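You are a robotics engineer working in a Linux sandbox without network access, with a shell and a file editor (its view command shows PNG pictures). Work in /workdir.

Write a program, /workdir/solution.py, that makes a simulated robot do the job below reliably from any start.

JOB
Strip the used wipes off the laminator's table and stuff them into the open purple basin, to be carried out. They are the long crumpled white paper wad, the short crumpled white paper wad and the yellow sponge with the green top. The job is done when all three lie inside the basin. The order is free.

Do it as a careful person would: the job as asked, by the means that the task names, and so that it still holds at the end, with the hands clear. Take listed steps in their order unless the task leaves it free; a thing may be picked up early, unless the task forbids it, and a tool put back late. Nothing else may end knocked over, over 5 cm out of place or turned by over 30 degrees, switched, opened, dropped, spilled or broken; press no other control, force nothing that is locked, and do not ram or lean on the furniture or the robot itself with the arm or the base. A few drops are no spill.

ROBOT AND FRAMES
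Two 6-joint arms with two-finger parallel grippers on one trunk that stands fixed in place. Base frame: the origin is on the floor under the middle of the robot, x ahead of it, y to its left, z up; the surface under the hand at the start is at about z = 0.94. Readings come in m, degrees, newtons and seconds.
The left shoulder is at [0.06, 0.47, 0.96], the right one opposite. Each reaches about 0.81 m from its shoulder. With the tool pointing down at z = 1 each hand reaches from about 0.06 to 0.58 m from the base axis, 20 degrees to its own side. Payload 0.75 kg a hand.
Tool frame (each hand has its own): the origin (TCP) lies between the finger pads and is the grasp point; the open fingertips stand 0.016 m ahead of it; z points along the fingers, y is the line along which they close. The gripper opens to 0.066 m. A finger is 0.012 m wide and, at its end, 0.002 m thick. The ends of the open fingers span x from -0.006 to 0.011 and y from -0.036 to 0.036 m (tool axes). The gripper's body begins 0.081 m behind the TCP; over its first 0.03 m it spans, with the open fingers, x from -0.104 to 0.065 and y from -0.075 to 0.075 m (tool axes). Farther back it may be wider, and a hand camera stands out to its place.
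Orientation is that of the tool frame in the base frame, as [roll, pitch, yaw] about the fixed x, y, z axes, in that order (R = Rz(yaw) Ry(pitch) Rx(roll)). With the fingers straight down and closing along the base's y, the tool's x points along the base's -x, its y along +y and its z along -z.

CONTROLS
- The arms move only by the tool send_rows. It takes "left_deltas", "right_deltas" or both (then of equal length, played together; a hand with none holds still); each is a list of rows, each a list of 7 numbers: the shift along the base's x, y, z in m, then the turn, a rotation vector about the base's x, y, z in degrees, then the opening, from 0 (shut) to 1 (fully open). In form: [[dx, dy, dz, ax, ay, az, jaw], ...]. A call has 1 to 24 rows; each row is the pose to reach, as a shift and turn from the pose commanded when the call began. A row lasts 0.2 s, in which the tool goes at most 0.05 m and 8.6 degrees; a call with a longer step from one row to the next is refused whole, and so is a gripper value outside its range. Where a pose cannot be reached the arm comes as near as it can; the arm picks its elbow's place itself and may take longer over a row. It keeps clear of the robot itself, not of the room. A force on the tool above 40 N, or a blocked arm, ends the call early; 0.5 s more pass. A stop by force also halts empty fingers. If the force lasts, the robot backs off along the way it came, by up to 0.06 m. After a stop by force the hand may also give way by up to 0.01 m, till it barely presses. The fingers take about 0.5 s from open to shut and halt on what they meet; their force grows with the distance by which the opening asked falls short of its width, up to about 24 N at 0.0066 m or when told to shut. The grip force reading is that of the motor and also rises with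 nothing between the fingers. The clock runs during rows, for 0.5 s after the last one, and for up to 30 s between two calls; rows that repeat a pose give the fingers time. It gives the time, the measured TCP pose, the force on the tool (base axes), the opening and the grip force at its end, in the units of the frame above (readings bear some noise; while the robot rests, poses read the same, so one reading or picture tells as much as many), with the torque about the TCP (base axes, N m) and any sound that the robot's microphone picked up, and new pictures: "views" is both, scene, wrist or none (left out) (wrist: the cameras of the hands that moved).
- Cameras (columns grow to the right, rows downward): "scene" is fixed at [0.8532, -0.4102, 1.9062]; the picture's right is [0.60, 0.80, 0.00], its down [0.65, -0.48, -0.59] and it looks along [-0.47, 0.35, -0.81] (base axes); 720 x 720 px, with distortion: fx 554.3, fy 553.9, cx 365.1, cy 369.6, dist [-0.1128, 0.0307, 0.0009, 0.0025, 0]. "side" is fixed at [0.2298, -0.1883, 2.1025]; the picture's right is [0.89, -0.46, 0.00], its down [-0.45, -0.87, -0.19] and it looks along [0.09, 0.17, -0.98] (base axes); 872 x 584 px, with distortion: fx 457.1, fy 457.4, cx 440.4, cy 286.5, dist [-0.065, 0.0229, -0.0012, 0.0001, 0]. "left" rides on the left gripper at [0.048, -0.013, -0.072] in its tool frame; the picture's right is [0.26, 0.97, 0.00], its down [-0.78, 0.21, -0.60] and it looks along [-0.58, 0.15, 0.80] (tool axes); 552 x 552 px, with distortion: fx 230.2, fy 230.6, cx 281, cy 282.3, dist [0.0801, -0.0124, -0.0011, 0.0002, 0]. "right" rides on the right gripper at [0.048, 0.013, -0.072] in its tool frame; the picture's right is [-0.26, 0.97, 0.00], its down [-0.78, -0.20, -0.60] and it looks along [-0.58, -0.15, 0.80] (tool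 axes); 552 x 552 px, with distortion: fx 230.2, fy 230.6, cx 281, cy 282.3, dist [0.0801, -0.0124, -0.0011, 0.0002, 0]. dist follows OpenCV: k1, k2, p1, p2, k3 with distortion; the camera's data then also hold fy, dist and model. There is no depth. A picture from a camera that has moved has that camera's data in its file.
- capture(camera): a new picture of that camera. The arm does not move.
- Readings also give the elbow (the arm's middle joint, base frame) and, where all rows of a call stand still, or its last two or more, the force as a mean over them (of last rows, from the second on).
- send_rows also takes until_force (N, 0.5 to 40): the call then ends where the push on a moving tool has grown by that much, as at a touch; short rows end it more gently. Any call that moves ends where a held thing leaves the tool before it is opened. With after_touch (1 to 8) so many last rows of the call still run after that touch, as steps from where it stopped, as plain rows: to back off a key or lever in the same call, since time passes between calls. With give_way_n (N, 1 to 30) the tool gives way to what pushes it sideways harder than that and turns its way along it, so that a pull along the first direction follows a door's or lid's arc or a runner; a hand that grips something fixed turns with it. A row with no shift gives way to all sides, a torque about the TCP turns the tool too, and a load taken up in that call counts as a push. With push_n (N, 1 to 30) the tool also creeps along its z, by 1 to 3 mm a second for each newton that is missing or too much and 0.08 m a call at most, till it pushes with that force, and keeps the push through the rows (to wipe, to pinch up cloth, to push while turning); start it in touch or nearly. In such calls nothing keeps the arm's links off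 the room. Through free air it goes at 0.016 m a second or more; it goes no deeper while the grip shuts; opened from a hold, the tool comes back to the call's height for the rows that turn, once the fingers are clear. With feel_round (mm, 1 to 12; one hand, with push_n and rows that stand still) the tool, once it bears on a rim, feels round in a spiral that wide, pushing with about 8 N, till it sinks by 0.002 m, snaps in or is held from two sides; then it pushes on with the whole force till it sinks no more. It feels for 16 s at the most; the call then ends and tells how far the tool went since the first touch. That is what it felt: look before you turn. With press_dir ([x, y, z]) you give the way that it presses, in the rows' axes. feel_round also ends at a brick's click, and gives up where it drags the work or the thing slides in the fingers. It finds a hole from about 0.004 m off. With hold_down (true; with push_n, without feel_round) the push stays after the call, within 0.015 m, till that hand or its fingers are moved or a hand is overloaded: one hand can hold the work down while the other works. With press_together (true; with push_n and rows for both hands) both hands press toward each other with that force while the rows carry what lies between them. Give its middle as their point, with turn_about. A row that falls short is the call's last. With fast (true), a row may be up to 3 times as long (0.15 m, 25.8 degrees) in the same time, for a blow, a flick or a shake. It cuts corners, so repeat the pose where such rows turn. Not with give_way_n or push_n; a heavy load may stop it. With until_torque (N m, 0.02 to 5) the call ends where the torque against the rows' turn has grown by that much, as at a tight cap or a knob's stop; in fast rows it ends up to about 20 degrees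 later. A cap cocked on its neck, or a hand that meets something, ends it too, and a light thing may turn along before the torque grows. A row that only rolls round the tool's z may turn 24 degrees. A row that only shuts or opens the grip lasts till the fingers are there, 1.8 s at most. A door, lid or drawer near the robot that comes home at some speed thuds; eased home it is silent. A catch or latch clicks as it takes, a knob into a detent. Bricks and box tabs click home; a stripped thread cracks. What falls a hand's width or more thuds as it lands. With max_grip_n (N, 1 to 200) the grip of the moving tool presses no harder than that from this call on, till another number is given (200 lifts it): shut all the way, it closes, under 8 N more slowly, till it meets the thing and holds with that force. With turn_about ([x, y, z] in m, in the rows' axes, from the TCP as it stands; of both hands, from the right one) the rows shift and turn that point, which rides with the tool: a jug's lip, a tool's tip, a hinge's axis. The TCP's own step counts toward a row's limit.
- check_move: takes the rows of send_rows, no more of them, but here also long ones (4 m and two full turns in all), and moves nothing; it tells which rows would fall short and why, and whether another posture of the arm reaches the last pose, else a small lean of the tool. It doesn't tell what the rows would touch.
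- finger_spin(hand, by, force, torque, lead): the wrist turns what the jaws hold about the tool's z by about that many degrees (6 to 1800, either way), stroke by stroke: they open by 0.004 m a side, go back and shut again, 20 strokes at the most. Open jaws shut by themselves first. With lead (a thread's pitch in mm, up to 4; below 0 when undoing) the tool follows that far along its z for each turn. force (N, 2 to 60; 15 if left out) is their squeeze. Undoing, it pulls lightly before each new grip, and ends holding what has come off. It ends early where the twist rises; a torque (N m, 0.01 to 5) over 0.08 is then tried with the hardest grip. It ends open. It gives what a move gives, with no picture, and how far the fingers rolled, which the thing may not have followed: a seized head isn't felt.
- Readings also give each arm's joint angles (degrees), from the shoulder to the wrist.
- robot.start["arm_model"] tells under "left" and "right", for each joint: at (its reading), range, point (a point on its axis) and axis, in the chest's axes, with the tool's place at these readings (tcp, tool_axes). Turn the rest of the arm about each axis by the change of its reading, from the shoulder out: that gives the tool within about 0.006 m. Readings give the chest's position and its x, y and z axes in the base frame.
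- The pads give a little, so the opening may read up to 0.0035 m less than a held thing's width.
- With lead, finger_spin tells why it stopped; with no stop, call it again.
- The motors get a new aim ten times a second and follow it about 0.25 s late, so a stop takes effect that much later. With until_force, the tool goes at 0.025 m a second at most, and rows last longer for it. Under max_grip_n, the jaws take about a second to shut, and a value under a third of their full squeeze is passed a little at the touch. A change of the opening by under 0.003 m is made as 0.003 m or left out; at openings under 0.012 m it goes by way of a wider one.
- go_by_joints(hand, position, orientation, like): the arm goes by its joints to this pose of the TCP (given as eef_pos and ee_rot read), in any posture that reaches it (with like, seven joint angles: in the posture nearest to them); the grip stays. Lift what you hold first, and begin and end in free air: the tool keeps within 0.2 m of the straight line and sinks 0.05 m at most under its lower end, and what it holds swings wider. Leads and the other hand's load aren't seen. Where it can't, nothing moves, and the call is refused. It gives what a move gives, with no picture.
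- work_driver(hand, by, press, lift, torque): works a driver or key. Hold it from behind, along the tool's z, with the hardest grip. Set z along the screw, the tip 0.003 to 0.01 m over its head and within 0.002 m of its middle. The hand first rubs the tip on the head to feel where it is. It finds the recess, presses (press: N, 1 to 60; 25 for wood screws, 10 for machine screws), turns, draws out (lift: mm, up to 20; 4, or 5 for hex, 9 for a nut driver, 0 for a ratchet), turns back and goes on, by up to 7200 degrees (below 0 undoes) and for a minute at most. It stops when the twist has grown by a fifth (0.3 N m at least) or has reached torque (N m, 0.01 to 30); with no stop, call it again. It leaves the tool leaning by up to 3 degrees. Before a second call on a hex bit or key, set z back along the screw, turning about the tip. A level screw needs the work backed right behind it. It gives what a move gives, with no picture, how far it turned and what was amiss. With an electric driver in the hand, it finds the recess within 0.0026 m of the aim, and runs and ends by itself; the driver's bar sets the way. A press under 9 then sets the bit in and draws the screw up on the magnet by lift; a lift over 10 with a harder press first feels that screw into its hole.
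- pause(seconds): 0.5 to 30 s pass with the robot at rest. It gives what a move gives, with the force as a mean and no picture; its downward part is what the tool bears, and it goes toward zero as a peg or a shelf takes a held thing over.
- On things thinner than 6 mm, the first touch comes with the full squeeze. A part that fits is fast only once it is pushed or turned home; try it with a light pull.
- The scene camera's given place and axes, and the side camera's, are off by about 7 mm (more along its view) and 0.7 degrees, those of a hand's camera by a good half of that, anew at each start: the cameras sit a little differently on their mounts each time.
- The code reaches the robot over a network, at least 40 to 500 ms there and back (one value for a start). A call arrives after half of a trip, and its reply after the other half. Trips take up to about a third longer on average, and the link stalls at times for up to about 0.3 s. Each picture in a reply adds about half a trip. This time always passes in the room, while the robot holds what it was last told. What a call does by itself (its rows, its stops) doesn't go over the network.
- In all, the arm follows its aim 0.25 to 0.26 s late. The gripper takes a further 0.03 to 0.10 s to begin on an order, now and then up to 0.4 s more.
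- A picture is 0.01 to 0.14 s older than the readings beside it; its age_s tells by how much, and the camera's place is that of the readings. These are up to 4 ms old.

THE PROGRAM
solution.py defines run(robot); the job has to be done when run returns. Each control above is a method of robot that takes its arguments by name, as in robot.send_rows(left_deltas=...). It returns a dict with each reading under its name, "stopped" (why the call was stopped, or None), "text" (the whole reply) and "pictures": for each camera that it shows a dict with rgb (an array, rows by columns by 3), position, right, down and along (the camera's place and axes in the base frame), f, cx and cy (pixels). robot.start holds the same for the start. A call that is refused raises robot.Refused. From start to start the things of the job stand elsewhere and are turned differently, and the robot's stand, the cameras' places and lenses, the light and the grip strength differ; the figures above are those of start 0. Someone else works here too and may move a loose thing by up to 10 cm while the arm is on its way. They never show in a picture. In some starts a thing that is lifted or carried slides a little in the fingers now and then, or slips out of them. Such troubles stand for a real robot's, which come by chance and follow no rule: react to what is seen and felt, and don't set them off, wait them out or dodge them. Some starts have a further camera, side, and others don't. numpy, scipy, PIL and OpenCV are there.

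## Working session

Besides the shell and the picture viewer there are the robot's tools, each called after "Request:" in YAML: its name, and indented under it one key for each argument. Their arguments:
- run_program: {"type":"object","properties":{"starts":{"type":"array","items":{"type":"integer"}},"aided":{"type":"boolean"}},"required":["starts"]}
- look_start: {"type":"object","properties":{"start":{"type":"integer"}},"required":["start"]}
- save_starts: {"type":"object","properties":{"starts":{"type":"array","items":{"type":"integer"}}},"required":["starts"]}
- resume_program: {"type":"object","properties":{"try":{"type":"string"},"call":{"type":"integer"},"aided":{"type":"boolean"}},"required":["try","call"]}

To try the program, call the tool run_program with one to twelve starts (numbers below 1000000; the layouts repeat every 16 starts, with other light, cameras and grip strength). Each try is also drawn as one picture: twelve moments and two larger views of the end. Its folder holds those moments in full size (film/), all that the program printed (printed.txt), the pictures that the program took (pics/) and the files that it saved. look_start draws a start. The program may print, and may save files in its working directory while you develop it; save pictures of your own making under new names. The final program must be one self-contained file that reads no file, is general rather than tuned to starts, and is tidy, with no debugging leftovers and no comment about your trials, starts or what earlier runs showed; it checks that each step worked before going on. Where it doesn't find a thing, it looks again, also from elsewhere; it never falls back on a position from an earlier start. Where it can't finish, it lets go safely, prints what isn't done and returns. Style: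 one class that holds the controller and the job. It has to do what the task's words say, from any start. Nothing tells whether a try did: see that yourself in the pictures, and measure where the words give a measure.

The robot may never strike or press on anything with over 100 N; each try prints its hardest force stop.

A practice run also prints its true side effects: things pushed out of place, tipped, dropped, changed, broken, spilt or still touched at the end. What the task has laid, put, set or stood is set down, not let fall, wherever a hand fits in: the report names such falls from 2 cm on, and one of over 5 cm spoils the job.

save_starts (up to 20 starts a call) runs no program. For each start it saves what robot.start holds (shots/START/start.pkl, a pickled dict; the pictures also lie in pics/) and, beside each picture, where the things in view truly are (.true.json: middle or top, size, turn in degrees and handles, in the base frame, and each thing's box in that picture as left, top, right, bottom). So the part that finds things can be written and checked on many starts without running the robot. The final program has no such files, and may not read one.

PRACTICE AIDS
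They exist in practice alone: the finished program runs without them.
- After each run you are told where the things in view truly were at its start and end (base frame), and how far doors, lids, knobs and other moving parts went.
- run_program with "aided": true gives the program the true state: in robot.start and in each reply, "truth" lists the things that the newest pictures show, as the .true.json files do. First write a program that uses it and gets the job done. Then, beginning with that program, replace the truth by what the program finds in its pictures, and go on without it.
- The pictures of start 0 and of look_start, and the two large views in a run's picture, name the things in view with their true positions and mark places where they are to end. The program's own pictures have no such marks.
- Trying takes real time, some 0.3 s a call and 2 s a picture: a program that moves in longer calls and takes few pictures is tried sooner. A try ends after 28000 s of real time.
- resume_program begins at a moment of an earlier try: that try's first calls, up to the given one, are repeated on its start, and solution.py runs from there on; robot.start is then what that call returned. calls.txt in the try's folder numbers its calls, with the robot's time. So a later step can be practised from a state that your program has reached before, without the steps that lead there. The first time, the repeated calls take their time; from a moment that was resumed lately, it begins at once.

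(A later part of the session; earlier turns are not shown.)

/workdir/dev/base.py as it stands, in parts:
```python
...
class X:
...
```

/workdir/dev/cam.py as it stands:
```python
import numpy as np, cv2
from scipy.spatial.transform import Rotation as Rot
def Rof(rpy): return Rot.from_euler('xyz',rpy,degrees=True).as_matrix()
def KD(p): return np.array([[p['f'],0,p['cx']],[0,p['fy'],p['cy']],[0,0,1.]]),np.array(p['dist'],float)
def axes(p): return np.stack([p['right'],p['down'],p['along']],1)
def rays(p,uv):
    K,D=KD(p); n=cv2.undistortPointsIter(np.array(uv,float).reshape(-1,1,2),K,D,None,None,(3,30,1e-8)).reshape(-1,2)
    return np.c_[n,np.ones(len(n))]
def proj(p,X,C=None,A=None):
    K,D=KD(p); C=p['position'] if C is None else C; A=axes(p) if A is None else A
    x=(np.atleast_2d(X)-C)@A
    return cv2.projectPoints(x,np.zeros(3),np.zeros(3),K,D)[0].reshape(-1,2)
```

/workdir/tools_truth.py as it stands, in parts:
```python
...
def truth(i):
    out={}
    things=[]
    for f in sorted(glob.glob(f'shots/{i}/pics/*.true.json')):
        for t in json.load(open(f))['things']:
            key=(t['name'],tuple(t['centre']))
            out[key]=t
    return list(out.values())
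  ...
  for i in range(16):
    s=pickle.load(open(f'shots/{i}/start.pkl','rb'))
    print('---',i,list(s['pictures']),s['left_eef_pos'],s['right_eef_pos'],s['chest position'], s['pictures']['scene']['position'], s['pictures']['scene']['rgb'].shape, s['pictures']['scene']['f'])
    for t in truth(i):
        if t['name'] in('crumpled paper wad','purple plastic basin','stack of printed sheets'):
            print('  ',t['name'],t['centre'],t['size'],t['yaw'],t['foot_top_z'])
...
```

```bash
cd /workdir; grep -v '^  a' runs/005_start0/printed.txt | sed 's/ None//g; s/left //; s/  */ /g' | awk '!/^ (cr|pu|sp)/ || !seen[$0]++' | cut -c1-260 | head -48; python3 -c "
import pickle,cv2,numpy as np
L=pickle.load(open('runs/005_start0/log.pkl','rb'))
ims=[]
for t,h,c,r in L:
    if h in r['pictures'] and h!='side':
        im=cv2.resize(r['pictures'][h]['rgb'][...,::-1],(330,330),interpolation=cv2.INTER_AREA); cv2.putText(im,str(len(ims))+t,(5,20),0,.6,(0,255,255),2); ims.append(im)
print(len(ims))
ims=[ims[i] for i in (0,1,3,4,5,6,7,9,10,12,13,14,15,16,17,18,20,22,24,25)]
cv2.imwrite('/tmp/a.png',np.vstack([np.hstack(ims[k:k+5]) for k in range(0,20,5)]))
"
```

```text
via t 1.9 p [0.3285 0.3055 1.1493] off mm [-1.5 5.5 -0.7] rot [0.3 0.4 0.7] F [-10.3, 7.7, -9.9] o 0.0659 0.1
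calib t 4.5 p [0.4376 0.0517 1.1331] off mm [-2.4 1.7 -6.9] rot [ 0.8 0.7 -0. ] F [-14.6, 17.0, -11.9] o 0.0659 0.0
via t 7.0 p [0.3358 0.2755 1.1439] off mm [ 5.8 -4.5 -6.1] rot [-0.1 0.8 0.1] F [13.9, -10.9, 10.6] o 0.0659 0.1
short t 9.3 p [0.3104 0.269 1.0901] off mm [ 3.5 -2.5 -6.1] rot [0.4 1.7 0.4] F [12.3, -8.4, 10.1] o 0.0659 0.0
short t 11.3 p [0.3098 0.2697 1.0411] off mm [ 0.4 -1.1 -3.8] rot [0.3 1.1 0.1] F [8.2, -6.6, 5.4] o 0.0659 0.0
short t 13.2 p [0.3106 0.2686 1.0109] off mm [-0.8 -2.2 5.1] rot [-0.7 -0.3 -0.1] F [-0.9, -0.1, 4.1] o 0.0659 0.0
short at t 15.2 p [0.3109 0.2695 0.9667] off mm [-0.9 -1.7 2.8] rot [-0.5 -0.1 -0.3] F [0.5, -2.2, 8.0] o 0.0659 0.1
 crumpled [0.311, 0.269, 0.961] -84.0 0 [0.94, 0.982]
 purple p [0.485, -0.053, 1.003] -90.0 0 [0.94, 1.067]
 crumpled [0.598, 0.314, 0.962] -157.0 0 [0.94, 0.985]
 sponge [0.436, -0.417, 0.956] 0.972
shut t 17.1 p [0.3111 0.2698 0.9663] off mm [-0.7 -1.4 2.4] rot [-0.5 -0.1 -0.2] F [-4.4, 2.1, 7.2] o 0.0428 21.7
 crumpled [0.31, 0.271, 0.961] -87.0 1 [0.94, 0.983]
lift t 19.2 p [0.3103 0.2703 1.1336] off mm [-1.4 -0.1 -5. ] rot [0.1 0.8 0.1] F [-7.5, 6.6, -11.0] o 0.0407 22.6
 crumpled [0.307, 0.272, 1.126] -88.0 8 [1.099, 1.152]
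over t 21.9 p [0.4392 0.0444 1.1378] off mm [-2.2 4.3 -7.2] rot [ 0.8 0.8 -0.2] F [-15.2, 19.2, -13.1] o 0.0407 21.7
in t 24.3 p [ 0.5033 -0.0031 1.0534] off mm [ 0.8 -4.6 -13.4] rot [ 0.7 0.7 -0.2] F [13.3, -15.4, 9.1] o 0.0407 21.9
 crumpled [0.503, -0.007, 1.046] -50.0 36 [0.988, 1.103]
open t 26.4 p [ 0.5031 -0.0023 1.0525] off mm [ 0.6 -3.8 -14.3] rot [ 0.9 0.8 -0.2] F [-1.6, 1.1, -2.7] o 0.0658 0.0
 crumpled [0.523, -0.035, 0.965] -37.0 0 [0.944, 0.986]
out t 28.2 p [0.4277 0.0557 1.1429] off mm [ 8.3 -8.1 -21.4] rot [1.1 1.1 0. ] F [17.3, -18.3, 11.4] o 0.0658 0.1
via t 30.5 p [0.4457 0.2818 1.1561] off mm [ 4. -6.3 -15.3] rot [ 1.1 1.5 -0.6] F [0.1, 0.2, -9.6] o 0.0658 0.1
long t 33.1 p [0.5608 0.2998 1.0746] off mm [-2.6 -0.6 -3.3] rot [ 0.6 0.5 -0.1] F [-21.1, 8.3, -10.2] o 0.0658 0.1
long t 35.1 p [0.5732 0.3038 1.0358] off mm [-1.1 -1.2 0.8] rot [ 0.4 -0.4 -0.2] F [5.5, -3.3, 7.6] o 0.0658 0.0
long t 36.9 p [0.5821 0.3057 1.0032] off mm [-1.8 -4.1 -3.4] rot [ 0.5 0.4 -0.4] F [9.6, -4.2, 8.8] o 0.0658 0.1
long at t 38.7 p [0.5978 0.3166 0.9754] off mm [-2. -1.5 -0. ] rot [ 0.4 -0.1 -0.2] F [5.7, -3.5, 6.9] o 0.0658 0.1
shut t 40.6 p [0.598 0.3177 0.9734] off mm [-1.8 -0.4 -2. ] rot [ 0.4 -0.1 -0.1] F [4.4, -2.6, 7.5] o 0.0358 22.2
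 crumpled [0.601, 0.318, 0.963] -164.0 1 [0.94, 0.986]
lift t 43.0 p [0.5255 0.3127 1.1307] off mm [ 5.7 -1.7 -23.3] rot [1.2 2. 0.4] F [-0.2, 1.4, -9.7] o 0.0354 20.8
 crumpled [0.529, 0.312, 1.122] -177.0 4 [1.093, 1.151]
over t 45.8 p [0.4344 0.0437 1.1785] off mm [ 0.1 2. -4.8] rot [0.6 0.6 0.6] F [-16.2, 18.3, -15.4] o 0.0354 21.6
in t 47.4 p [ 0.4577 -0.0089 1.0889] off mm [-2.2 3.1 -5.9] rot [0.6 0.5 0.1] F [-18.7, 24.3, -12.5] o 0.0353 21.1
in t 49.6 p [ 0.47 -0.0462 1.0291] off mm [-1. 1.2 -9.5] rot [ 0.4 0.4 -0.1] F [-19.6, 27.0, -10.9] o 0.0353 21.2
 crumpled [0.473, -0.053, 1.022] 128.0 14 [0.973, 1.071]
open t 51.7 p [ 0.4711 -0.0458 1.0304] off mm [ 0.1 1.6 -8.2] rot [ 0.7 0.2 -0. ] F [-8.0, 12.4, -4.1] o 0.0659 0.1
 crumpled [0.526, -0.033, 0.965] -44.0 0 [0.944, 0.986]
 crumpled [0.469, -0.06, 0.966] 133.0 0 [0.944, 0.989]
out t 53.0 p [ 0.4637 -0.0322 1.03 ] off mm [ 43.8 -90.6 -128.2] rot [ 2.5 1.5 -0. ] F [-19.4, 26.8, -12.1] o 0.0659 0.0 stopped in row 3 (left hand): the force on the tool passed its limit at 40 N (the readings are from after the stop); the commanded pose is 
via t 56.9 p [0.3354 0.3423 1.1585] off mm [ 49.2 -98.3 -129.7] rot [ 1.7 2.3 -0.3] F [10.2, -6.7, 5.3] o 0.0659 0.0
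sponge right t 60.7 p [ 0.4333 -0.4179 1.0559] off mm [-2.7 -1.3 -2.2] rot [ 0.7 1.4 -0.2] F [-13.0, -1.1, -5.3] o 0.0659 0.1
sponge right t 62.6 p [ 0.4326 -0.4172 1.0041] off mm [ 1.1 -2.7 0.9] rot [ 0.3 0.2 -0. ] F [4.9, -0.2, 6.6] o 0.0659 0.2
sponge at right t 64.3 p [ 0.4333 -0.4154 0.9733] off mm [ 1.4 -1.1 6.2] rot [ 0.5 -0.3 -0.3] F [4.0, -1.5, 9.4] o 0.0659 0.1
 crumpled [0.5, 0.02, 0.965] -50.0 0 [0.944, 0.986]
 purple p [0.456, 0.008, 1.003] -96.0 0 [0.94, 1.067]
 crumpled [0.44, 0.0, 0.966] 126.0 0 [0.944, 0.989]
 sponge [0.437, -0.417, 0.958] 0.978
shut right t 67.0 p [ 0.433 -0.4144 0.9724] off mm [ 1.1 -0.1 5.3] rot [ 0.7 -0.4 0. ] F [9.5, -1.9, 12.9] o 0.0144 21.0
 sponge [0.437, -0.416, 0.957] 0.979
26
```

View /tmp/a.png

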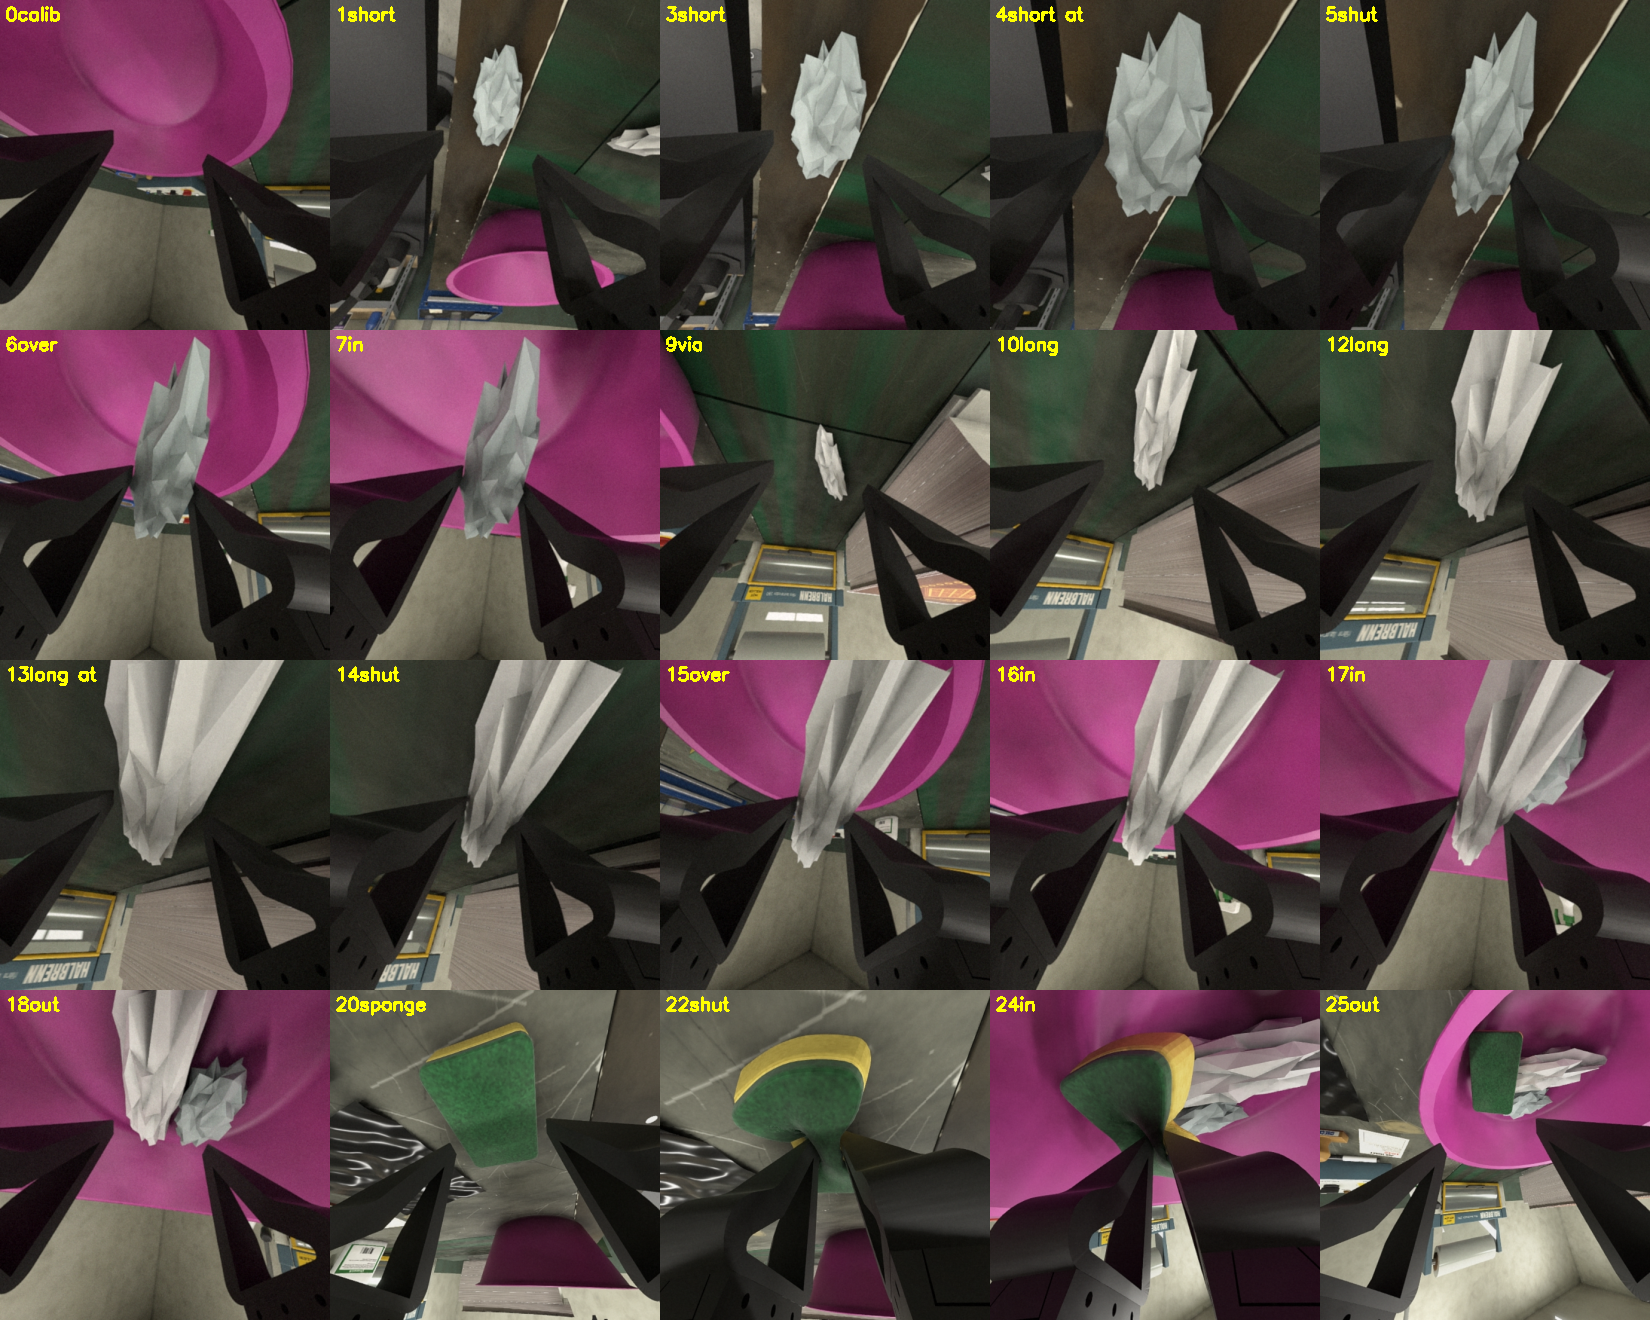

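```bash
cd /workdir; cat > /tmp/t.py <<'E'
import pickle,sys; sys.path.insert(0,'dev')
from cam import *
np.set_printoptions(precision=2,suppress=True,linewidth=200)
def ik(h,p,R):
    S=np.array([0.06,0.47 if h=='left' else -0.47,0.96]); W=p-0.2*R[:,2]-S
    a=np.arctan2(W[1],W[0]); r=np.hypot(W[0],W[1]); D=np.hypot(r,W[2]); L1,L2=0.3059,0.3
    el=np.arctan2(W[2],r); up=el+np.arccos(np.clip((L1**2+D*D-L2**2)/(2*L1*D),-1,1)); fo=el-np.arccos(np.clip((L2**2+D*D-L1**2)/(2*L2*D),-1,1))
    F=Rot.from_euler('ZY',[a,-fo]).as_matrix()
    T=np.stack([R[:,2],R[:,1],-R[:,0]],1)
    w=Rot.from_matrix(F.T@T).as_euler('XYX')
    return np.degrees([a,-up,up-fo,*w]),D
L=pickle.load(open('runs/005_start0/log.pkl','rb'))
prev={}
for t,h,c,r in L:
    if c is None: continue
    if r['stopped']: print(r['stopped']); break
    qc,_=ik(h,*c); qm,D=ik(h,np.array(r[h+'_eef_pos']),Rof(r[h+'_ee_rot']))
    if h in prev: print(f'{t:9s} D {D:.3f} dq',(qc-prev[h]).round(0),'off',(qm-qc).round(1),'|F|',np.linalg.norm(r[h+'_wrist_force']).round(0))
    prev[h]=qc
print(qm,r[h+'_joint angles'])
# basin profile
from scipy.optimize import least_squares
L=pickle.load(open('runs/004_start0/log.pkl','rb'))
r=[l[3] for l in L if l[0]=='basin'][0]; p=r['pictures']['right']
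im=p['rgb'].astype(int); m=((im[...,0]>1.5*im[...,1])&(im[...,2]>1.2*im[...,1])&(im[...,0]>60)).astype(np.uint8)
cs=max(cv2.findContours(m,0,1)[0],key=len)[:,0]; cs=cs[(cs[:,1]>3)&(cs[:,0]<548)&~((cs[:,0]>355)&(cs[:,1]>205))]
d=rays(p,cs); A=axes(p); C=p['position']
def res(v):
    A2=Rot.from_rotvec([v[3],v[4],0]).as_matrix()@A; C2=C+v[:3]; w=d@A2.T; X=C2+w*((1.066-C2[2])/w[:,2])[:,None]
    e=(X[:,:2]-[0.485,-0.053])/[0.1715,0.176]
    return (np.linalg.norm(e,axis=1)-1)*174
s=least_squares(res,np.zeros(5),x_scale=.01,loss='soft_l1'); v=s.x; print(v[:3]*1000,np.degrees(v[3:]),s.fun.std())
A2=Rot.from_rotvec([v[3],v[4],0]).as_matrix()@A; C2=C+v[:3]
for uv,z in (((200,85),.946),((402,60),.946),((285,201),.946),((121,60),1.067),((533,30),1.067)):
    w=rays(p,[uv])[0]@A2.T; X=C2+w*(z-C2[2])/w[2]; print(uv,np.hypot(X[0]-.485,X[1]+.053).round(4))
E
python3 /tmp/t.py
```

```text
calib     D 0.565 dq [-16.  27. -27.   2. -35. -11.] off [-0.1 -0.3  1.4  0.   0.  -0. ] |F| 25.0
via       D 0.512 dq [ 13. -24.  24.  -2.  35.  28.] off [ 0.2  1.5 -0.5 -0.5 -0.4 -0. ] |F| 21.0
  a       D 0.462 dq [ -4.  -6.  16.   0. -12.  20.] off [ 0.4  1.8 -0.9 -0.5  0.6 -0.3] |F| 19.0
short     D 0.461 dq [-0. -0.  0.  0. -1.  0.] off [ 0.5  1.7 -0.7 -0.7  0.5  0. ] |F| 18.0
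  a       D 0.427 dq [-0. -0. 10.  0. -9. -0.] off [ 0.5  1.4 -0.8 -0.9  0.8  0.5] |F| 18.0
short     D 0.425 dq [ 0.  0. -0.  0. -0. -0.] off [ 0.2  0.9 -0.3 -0.5  0.4  0.1] |F| 12.0
  a       D 0.409 dq [ 0.  1.  5. -0. -5.  0.] off [-0.  -0.3 -0.7 -0.4  0.6 -0.2] |F| 7.0
short     D 0.407 dq [ 0.  1.  0. -0. -0.  0.] off [-0.2 -0.5 -0.5 -0.4  0.3 -0. ] |F| 4.0
short at  D 0.383 dq [ 0.  2.  6. -0. -8. -0.] off [-0.1 -0.3 -0.2 -0.4  0.2  0.3] |F| 8.0
shut      D 0.383 dq [0. 0. 0. 0. 0. 0.] off [-0.  -0.3 -0.1 -0.4  0.1  0.3] |F| 9.0
lift      D 0.494 dq [ -0.  -2. -32.  -0.  33.  -0.] off [ 0.1  0.   0.9 -0.4 -0.3 -0.1] |F| 15.0
over      D 0.573 dq [-11.  29. -34.   3. -31. -50.] off [ 0.2 -1.   2.6 -0.3 -0.5  0.4] |F| 28.0
  a       D 0.594 dq [  2.  17. -14.  -2.  -4.   2.] off [-0.4  0.1  0.8  0.4 -0.1 -0.4] |F| 34.0
in        D 0.593 dq [ 1. -1.  3. -1. -1.  1.] off [-0.2  1.7 -0.9  0.   0.2 -0.1] |F| 22.0
open      D 0.593 dq [0. 0. 0. 0. 0. 0.] off [-0.2  1.6 -0.5  0.   0.1 -0. ] |F| 3.0
out       D 0.561 dq [ -3. -24.  20.   2.   3.  -3.] off [ 0.2  2.7 -0.4 -0.2 -0.7  0.1] |F| 28.0
via       D 0.547 dq [ 20.  -9.   6.   5.  25. -23.] off [-0.6  1.6  0.6  0.2 -0.4  0. ] |F| 10.0
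  a       D 0.565 dq [  5.  17.  -8.   7. -10. -19.] off [-0.4  0.1  0.4  0.1  0.5  0.2] |F| 26.0
long      D 0.567 dq [ 0.  2. -2. -0.  0.  0.] off [-0.3 -0.2  0.9  0.4 -0.  -0.1] |F| 25.0
  a       D 0.558 dq [ 1.  1.  5. -0. -6. -0.] off [-0.5 -0.3  0.1  0.7  0.1 -0.1] |F| 10.0
long      D 0.556 dq [ 0.  0.  1. -0. -0. -0.] off [-0.4 -0.3  0.5  0.6 -0.3 -0.3] |F| 10.0
  a       D 0.552 dq [ 1.  2.  3.  0. -4. -0.] off [-0.4 -0.  -0.4  0.4  0.6 -0.1] |F| 9.0
long      D 0.550 dq [ 0. -0.  1.  0. -1. -0.] off [-0.6  0.4 -0.   0.4  0.3 -0.2] |F| 14.0
long at   D 0.546 dq [ 2.  3.  1. -0. -5.  0.] off [-0.4 -0.3  0.5  0.5 -0.1 -0.3] |F| 10.0
shut      D 0.545 dq [0. 0. 0. 0. 0. 0.] off [-0.3 -0.3  0.9  0.5 -0.4 -0.4] |F| 9.0
lift      D 0.555 dq [ -4. -18.  -5.  -1.  17.  15.] off [-0.1  1.7  1.6  0.4 -0.9 -0.6] |F| 10.0
over      D 0.579 dq [-25.   8. -12. -12. -14.  28.] off [ 0.  -0.1  0.8  0.3  0.2 -0.6] |F| 29.0
in        D 0.586 dq [-2. 14. -7.  2. -3. -2.] off [ 0.  -1.1  2.8  0.1 -1.  -0.2] |F| 33.0
  a       D 0.592 dq [-1.  9. -5.  1. -4. -2.] off [ 0.1 -1.2  3.7 -0.2 -2.   0. ] |F| 36.0
in        D 0.593 dq [-0.  0. -1.  0.  1. -0.] off [ 0.1 -0.9  3.4 -0.1 -1.9 -0. ] |F| 35.0
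open      D 0.594 dq [0. 0. 0. 0. 0. 0.] off [ 0.1 -0.4  2.1  0.2 -1.   0. ] |F| 15.0
stopped in row 3 (left hand): the force on the tool passed its limit at 40 N (the readings are from after the stop); the commanded pose is now the measured one
[-52.93 -34.3   22.37   5.32  67.42  -8.41] [52.6, 40.9, 0.0, 39.6, -4.8, 67.1, 8.0]
[ 3.92 -1.43  5.38] [ 3.72 -3.88] 0.6905297152315316
(200, 85) 0.114
(402, 60) 0.1178
(285, 201) 0.1208
(121, 60) 0.1622
(533, 30) 0.1567
```

```bash
cd /workdir; cat > /tmp/t.py <<'E'
import pickle,sys,glob; sys.path.insert(0,'dev'); sys.path.insert(0,'.')
from cam import *
from tools_truth import truth
np.set_printoptions(precision=2,suppress=True,linewidth=200)
ids=sorted(int(p.split('/')[1]) for p in glob.glob('shots/*'))
from collections import defaultdict
S=defaultdict(list)
def samp(p,X):
    uv=proj(p,X).round().astype(int); im=cv2.GaussianBlur(p['rgb'],(0,0),1).astype(float); h,w=im.shape[:2]
    ok=(uv[:,0]>=0)&(uv[:,0]<w)&(uv[:,1]>=0)&(uv[:,1]<h); return im[uv[ok,1],uv[ok,0]]
def patch(c,a,b,yaw,z,n=12):
    g=np.stack(np.meshgrid(np.linspace(-a,a,n),np.linspace(-b,b,n)),-1).reshape(-1,2); t=np.radians(yaw)
    g=g@np.array([[np.cos(t),np.sin(t)],[-np.sin(t),np.cos(t)]])+c[:2]; return np.c_[g,np.full(len(g),z)]
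for i in ids:
    s=pickle.load(open(f'shots/{i}/start.pkl','rb')); T=truth(i)
    o=np.array([t['centre'] for t in T if t['name']=='paper slip'][0])-[0.359,0.588,0]
    for cn in('scene','side'):
        p=s['pictures'][cn]
        ref=np.median(samp(p,patch(np.array([0.55,0.0,0]),.25,.5,0,.94,40)).min(1))
        S['ref'].append([ref]*5)
        def add(k,v,q=50):
            if len(v)>20:
                v=v+6; S[k].append(np.percentile(np.c_[np.log(v[:,1]/v[:,0]),np.log(v[:,1]/v[:,2]),v.min(1),v[:,1],np.log(v.min(1)/(ref+6))],q,axis=0))
        for t in T:
            if t['name']=='sponge': add('sponge',samp(p,patch(t['centre'],.012,.012,0,.972)))
            if t['name']=='crumpled paper wad':
                k='long' if t['size'][0]>.2 else 'short'
                add(k,samp(p,patch(t['centre'],.03,.01,t['yaw'],.965))); add(k+'10',samp(p,patch(t['centre'],.03,.01,t['yaw'],.965)),15)
            if t['name']=='purple plastic basin': add('basin',samp(p,patch(t['centre'],.1,.1,0,1.067)));add('basin95',samp(p,patch(t['centre'],.1,.1,0,1.067)),97)
        add('mat',samp(p,patch(o+[.8,.15,0],.1,.1,0,.94,30))); add('mat95',samp(p,patch(o+[.8,.15,0],.1,.1,0,.94,30)),95)
        add('grey',samp(p,patch(o+[.42,-.56,0],.04,.04,0,.94)))
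        add('red',samp(p,patch(o+[.65,.52,0],.15,.02,0,1.162)))
print('            G/R   G/B  min  G  logmin/ref  (pct 3,50,97)')
for k,v in S.items(): print(f'{k:8s}',*np.percentile(v,[3,50,97],axis=0).T)
E
python3 /tmp/t.py
```

```text
Traceback (most recent call last):
  File "/tmp/t.py", line 16, in <module>
    o=np.array([t['centre'] for t in T if t['name']=='paper slip'][0])-[0.359,0.588,0]
               ~~~~~~~~~~~~~~~~~~~~~~~~~~~~~~~~~~~~~~~~~~~~~~~~~~~^^^
IndexError: list index out of range
```

```bash
cd /workdir; sed -i "s/o=np.array(\[t\['centre'\] for t in T if/o=np.array([t['centre'] for t in truth(i%16) if/" /tmp/t.py; python3 /tmp/t.py
```

```text
            G/R   G/B  min  G  logmin/ref  (pct 3,50,97)
ref      [44.   54.   69.84] [44.   54.   69.84] [44.   54.   69.84] [44.   54.   69.84] [44.   54.   69.84]
short    [-0.    0.05  0.11] [-0.02  0.02  0.06] [129.33 171.   209.67] [136. 180. 218.] [0.83 1.02 1.14]
short10  [-0.04  0.05  0.1 ] [-0.02  0.02  0.06] [ 85.61 150.9  184.27] [ 89.56 160.72 197.65] [0.5  0.91 1.04]
basin    [-0.97 -0.85 -0.77] [-0.7  -0.6  -0.55] [52.33 73.   93.34] [52.33 73.   93.34] [-0.11  0.2   0.32]
basin95  [-0.7  -0.57 -0.48] [-0.47 -0.36 -0.3 ] [ 73.6   99.71 128.99] [ 73.6   99.71 128.99] [0.34 0.5  0.64]
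long     [-0.05  0.    0.05] [-0.01  0.04  0.08] [126.31 172.25 232.5 ] [135.66 179.5  237.34] [0.81 1.04 1.24]
long10   [-0.06 -0.01  0.05] [-0.01  0.03  0.07] [102.65 154.   207.46] [111.8  160.72 211.97] [0.49 0.93 1.15]
sponge   [0.29 0.47 0.56] [0.27 0.4  0.47] [45.49 62.   84.67] [ 77.17  98.   123.67] [-0.26  0.01  0.31]
mat      [0.09 0.17 0.24] [0.16 0.2  0.26] [48.33 58.   71.67] [63.33 77.   92.67] [-0.11 -0.05  0.05]
mat95    [0.3  0.4  0.47] [0.23 0.28 0.34] [ 57.33  76.02 185.14] [ 73.66  91.12 194.14] [0.05 0.21 1.08]
grey     [-0.06 -0.    0.06] [0.07 0.11 0.16] [ 72.99  94.   115.67] [ 83.66 106.25 129.34] [0.26 0.44 0.54]
red      [-0.59 -0.37 -0.06] [0.   0.09 0.35] [ 56.3   87.25 214.37] [ 64.45 102.25 223.  ] [-0.05  0.41  1.23]
```

```bash
cd /workdir; cat > /tmp/t.py <<'E'
import pickle,sys,glob; sys.path.insert(0,'dev')
from cam import *
ids=sorted(int(p.split('/')[1]) for p in glob.glob('shots/*'))
acc=[]
for i in ids:
    s=pickle.load(open(f'shots/{i}/start.pkl','rb'))
    im=np.log(s['pictures']['right']['rgb'].astype(float).mean(2)+5); acc.append(im-im[100:200].mean())
m=np.median(acc,0); m=cv2.normalize(m,None,0,255,cv2.NORM_MINMAX).astype(np.uint8)
out=cv2.cvtColor(cv2.resize(m[180:340,120:440],None,fx=4,fy=4,interpolation=cv2.INTER_CUBIC),8)
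for u in range(120,440,20): cv2.line(out,((u-120)*4+2,0),((u-120)*4+2,640),(0,160,0),1); cv2.putText(out,str(u),((u-120)*4+4,12),0,.4,(0,0,255),1)
for v in range(180,340,20): cv2.line(out,(0,(v-180)*4+2),(1280,(v-180)*4+2),(0,160,0),1); cv2.putText(out,str(v),(2,(v-180)*4+14),0,.4,(0,0,255),1)
cv2.imwrite('/tmp/a.png',out)
E
python3 /tmp/t.py
```

```text
(no output)
```

View /tmp/a.png

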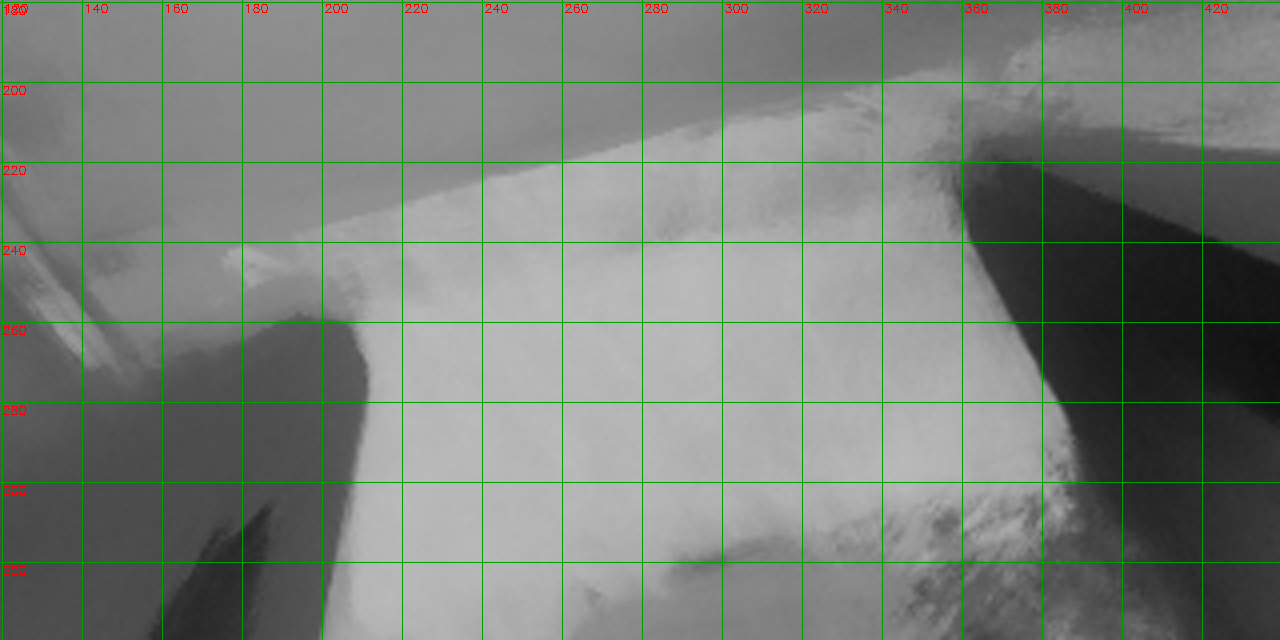

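```bash
cd /workdir; cat > /tmp/t.py <<'E'
import pickle,sys; sys.path.insert(0,'dev')
from cam import *
from scipy.optimize import least_squares
from scipy.spatial import ConvexHull
np.set_printoptions(precision=4,suppress=True)
def oe(r,pts):
    a=pts.mean(0); d=np.linalg.norm(a); a=a/d; B=np.linalg.svd(a[None])[2][1:].T
    fl=lambda x:(x@B)/(x@a)[:,None]; eq=ConvexHull(fl(pts)).equations
    return (fl(r)@eq[:,:2].T+eq[:,2]).max(1)*d
data=[]
for run,tag,k,h in(('004','basin',2,'right'),('005','out',0,'left')):
    r=[l[3] for l in pickle.load(open(f'runs/{run}_start0/log.pkl','rb')) if l[0]==tag][k if h=='right' else 1]; p=r['pictures'][h]
    im=cv2.GaussianBlur(p['rgb'].astype(np.float32),(0,0),.7); R=Rof(r[h+'_ee_rot']); tcp=np.array(r[h+'_eef_pos'])
    m=(im[...,0]>80).astype(np.uint8); e=np.argwhere(m-cv2.erode(m,np.ones((3,3),np.uint8),borderValue=1))[:,::-1]
    e=np.r_[e,np.argwhere(cv2.dilate(m,np.ones((3,3),np.uint8))-m)[:,::-1]]
    for sy in(-1,1):
        t=proj(p,tcp+R@[0.005,sy*.033,.016])[0]; ee=e[np.linalg.norm(e-t,axis=1)<70]
        data.append((h,sy,rays(p,ee)@axes(p).T@R,R.T@(p['position']-tcp)))
        if h=='right':
            for uv in ([(202,252),(211.5,271)] if sy<0 else [(358.5,211),(360,235)]):
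                d=rays(p,[uv])[0]@axes(p).T@R; c=data[-1][3]; print(c+d*(0.016-c[2])/d[2])
def model(v,sy): return np.array([[x,sy*y,z] for xs,ys,z in(((-0.0005,0.0102),(0.0333,0.0348),0.016),((v[0],v[1]),(0.0333,v[2]),-0.02)) for x in xs for y in ys])
def res(v): return np.concatenate([oe(r,model(v,sy)-c-(v[3:6] if h=='right' else v[6:9]))*1000 for h,sy,r,c in data]+[[(v[1]-0.0096+v[0])*3000]])
s=least_squares(res,[-.012,.02,.05,0,0,0,0,0,0],x_scale=.01,loss='cauchy',f_scale=.5); print(s.x,np.median(abs(s.fun)),np.percentile(abs(s.fun),80))
E
python3 /tmp/t.py
```

```text
[ 0.0095 -0.0328  0.016 ]
[-0.0006 -0.0331  0.016 ]
[0.0104 0.0334 0.016 ]
[0.0002 0.0335 0.016 ]
[-0.0058  0.0153  0.0563  0.0009 -0.0008  0.003   0.0041  0.0055  0.0007] 0.24737735109382883 0.4502348689247188
```

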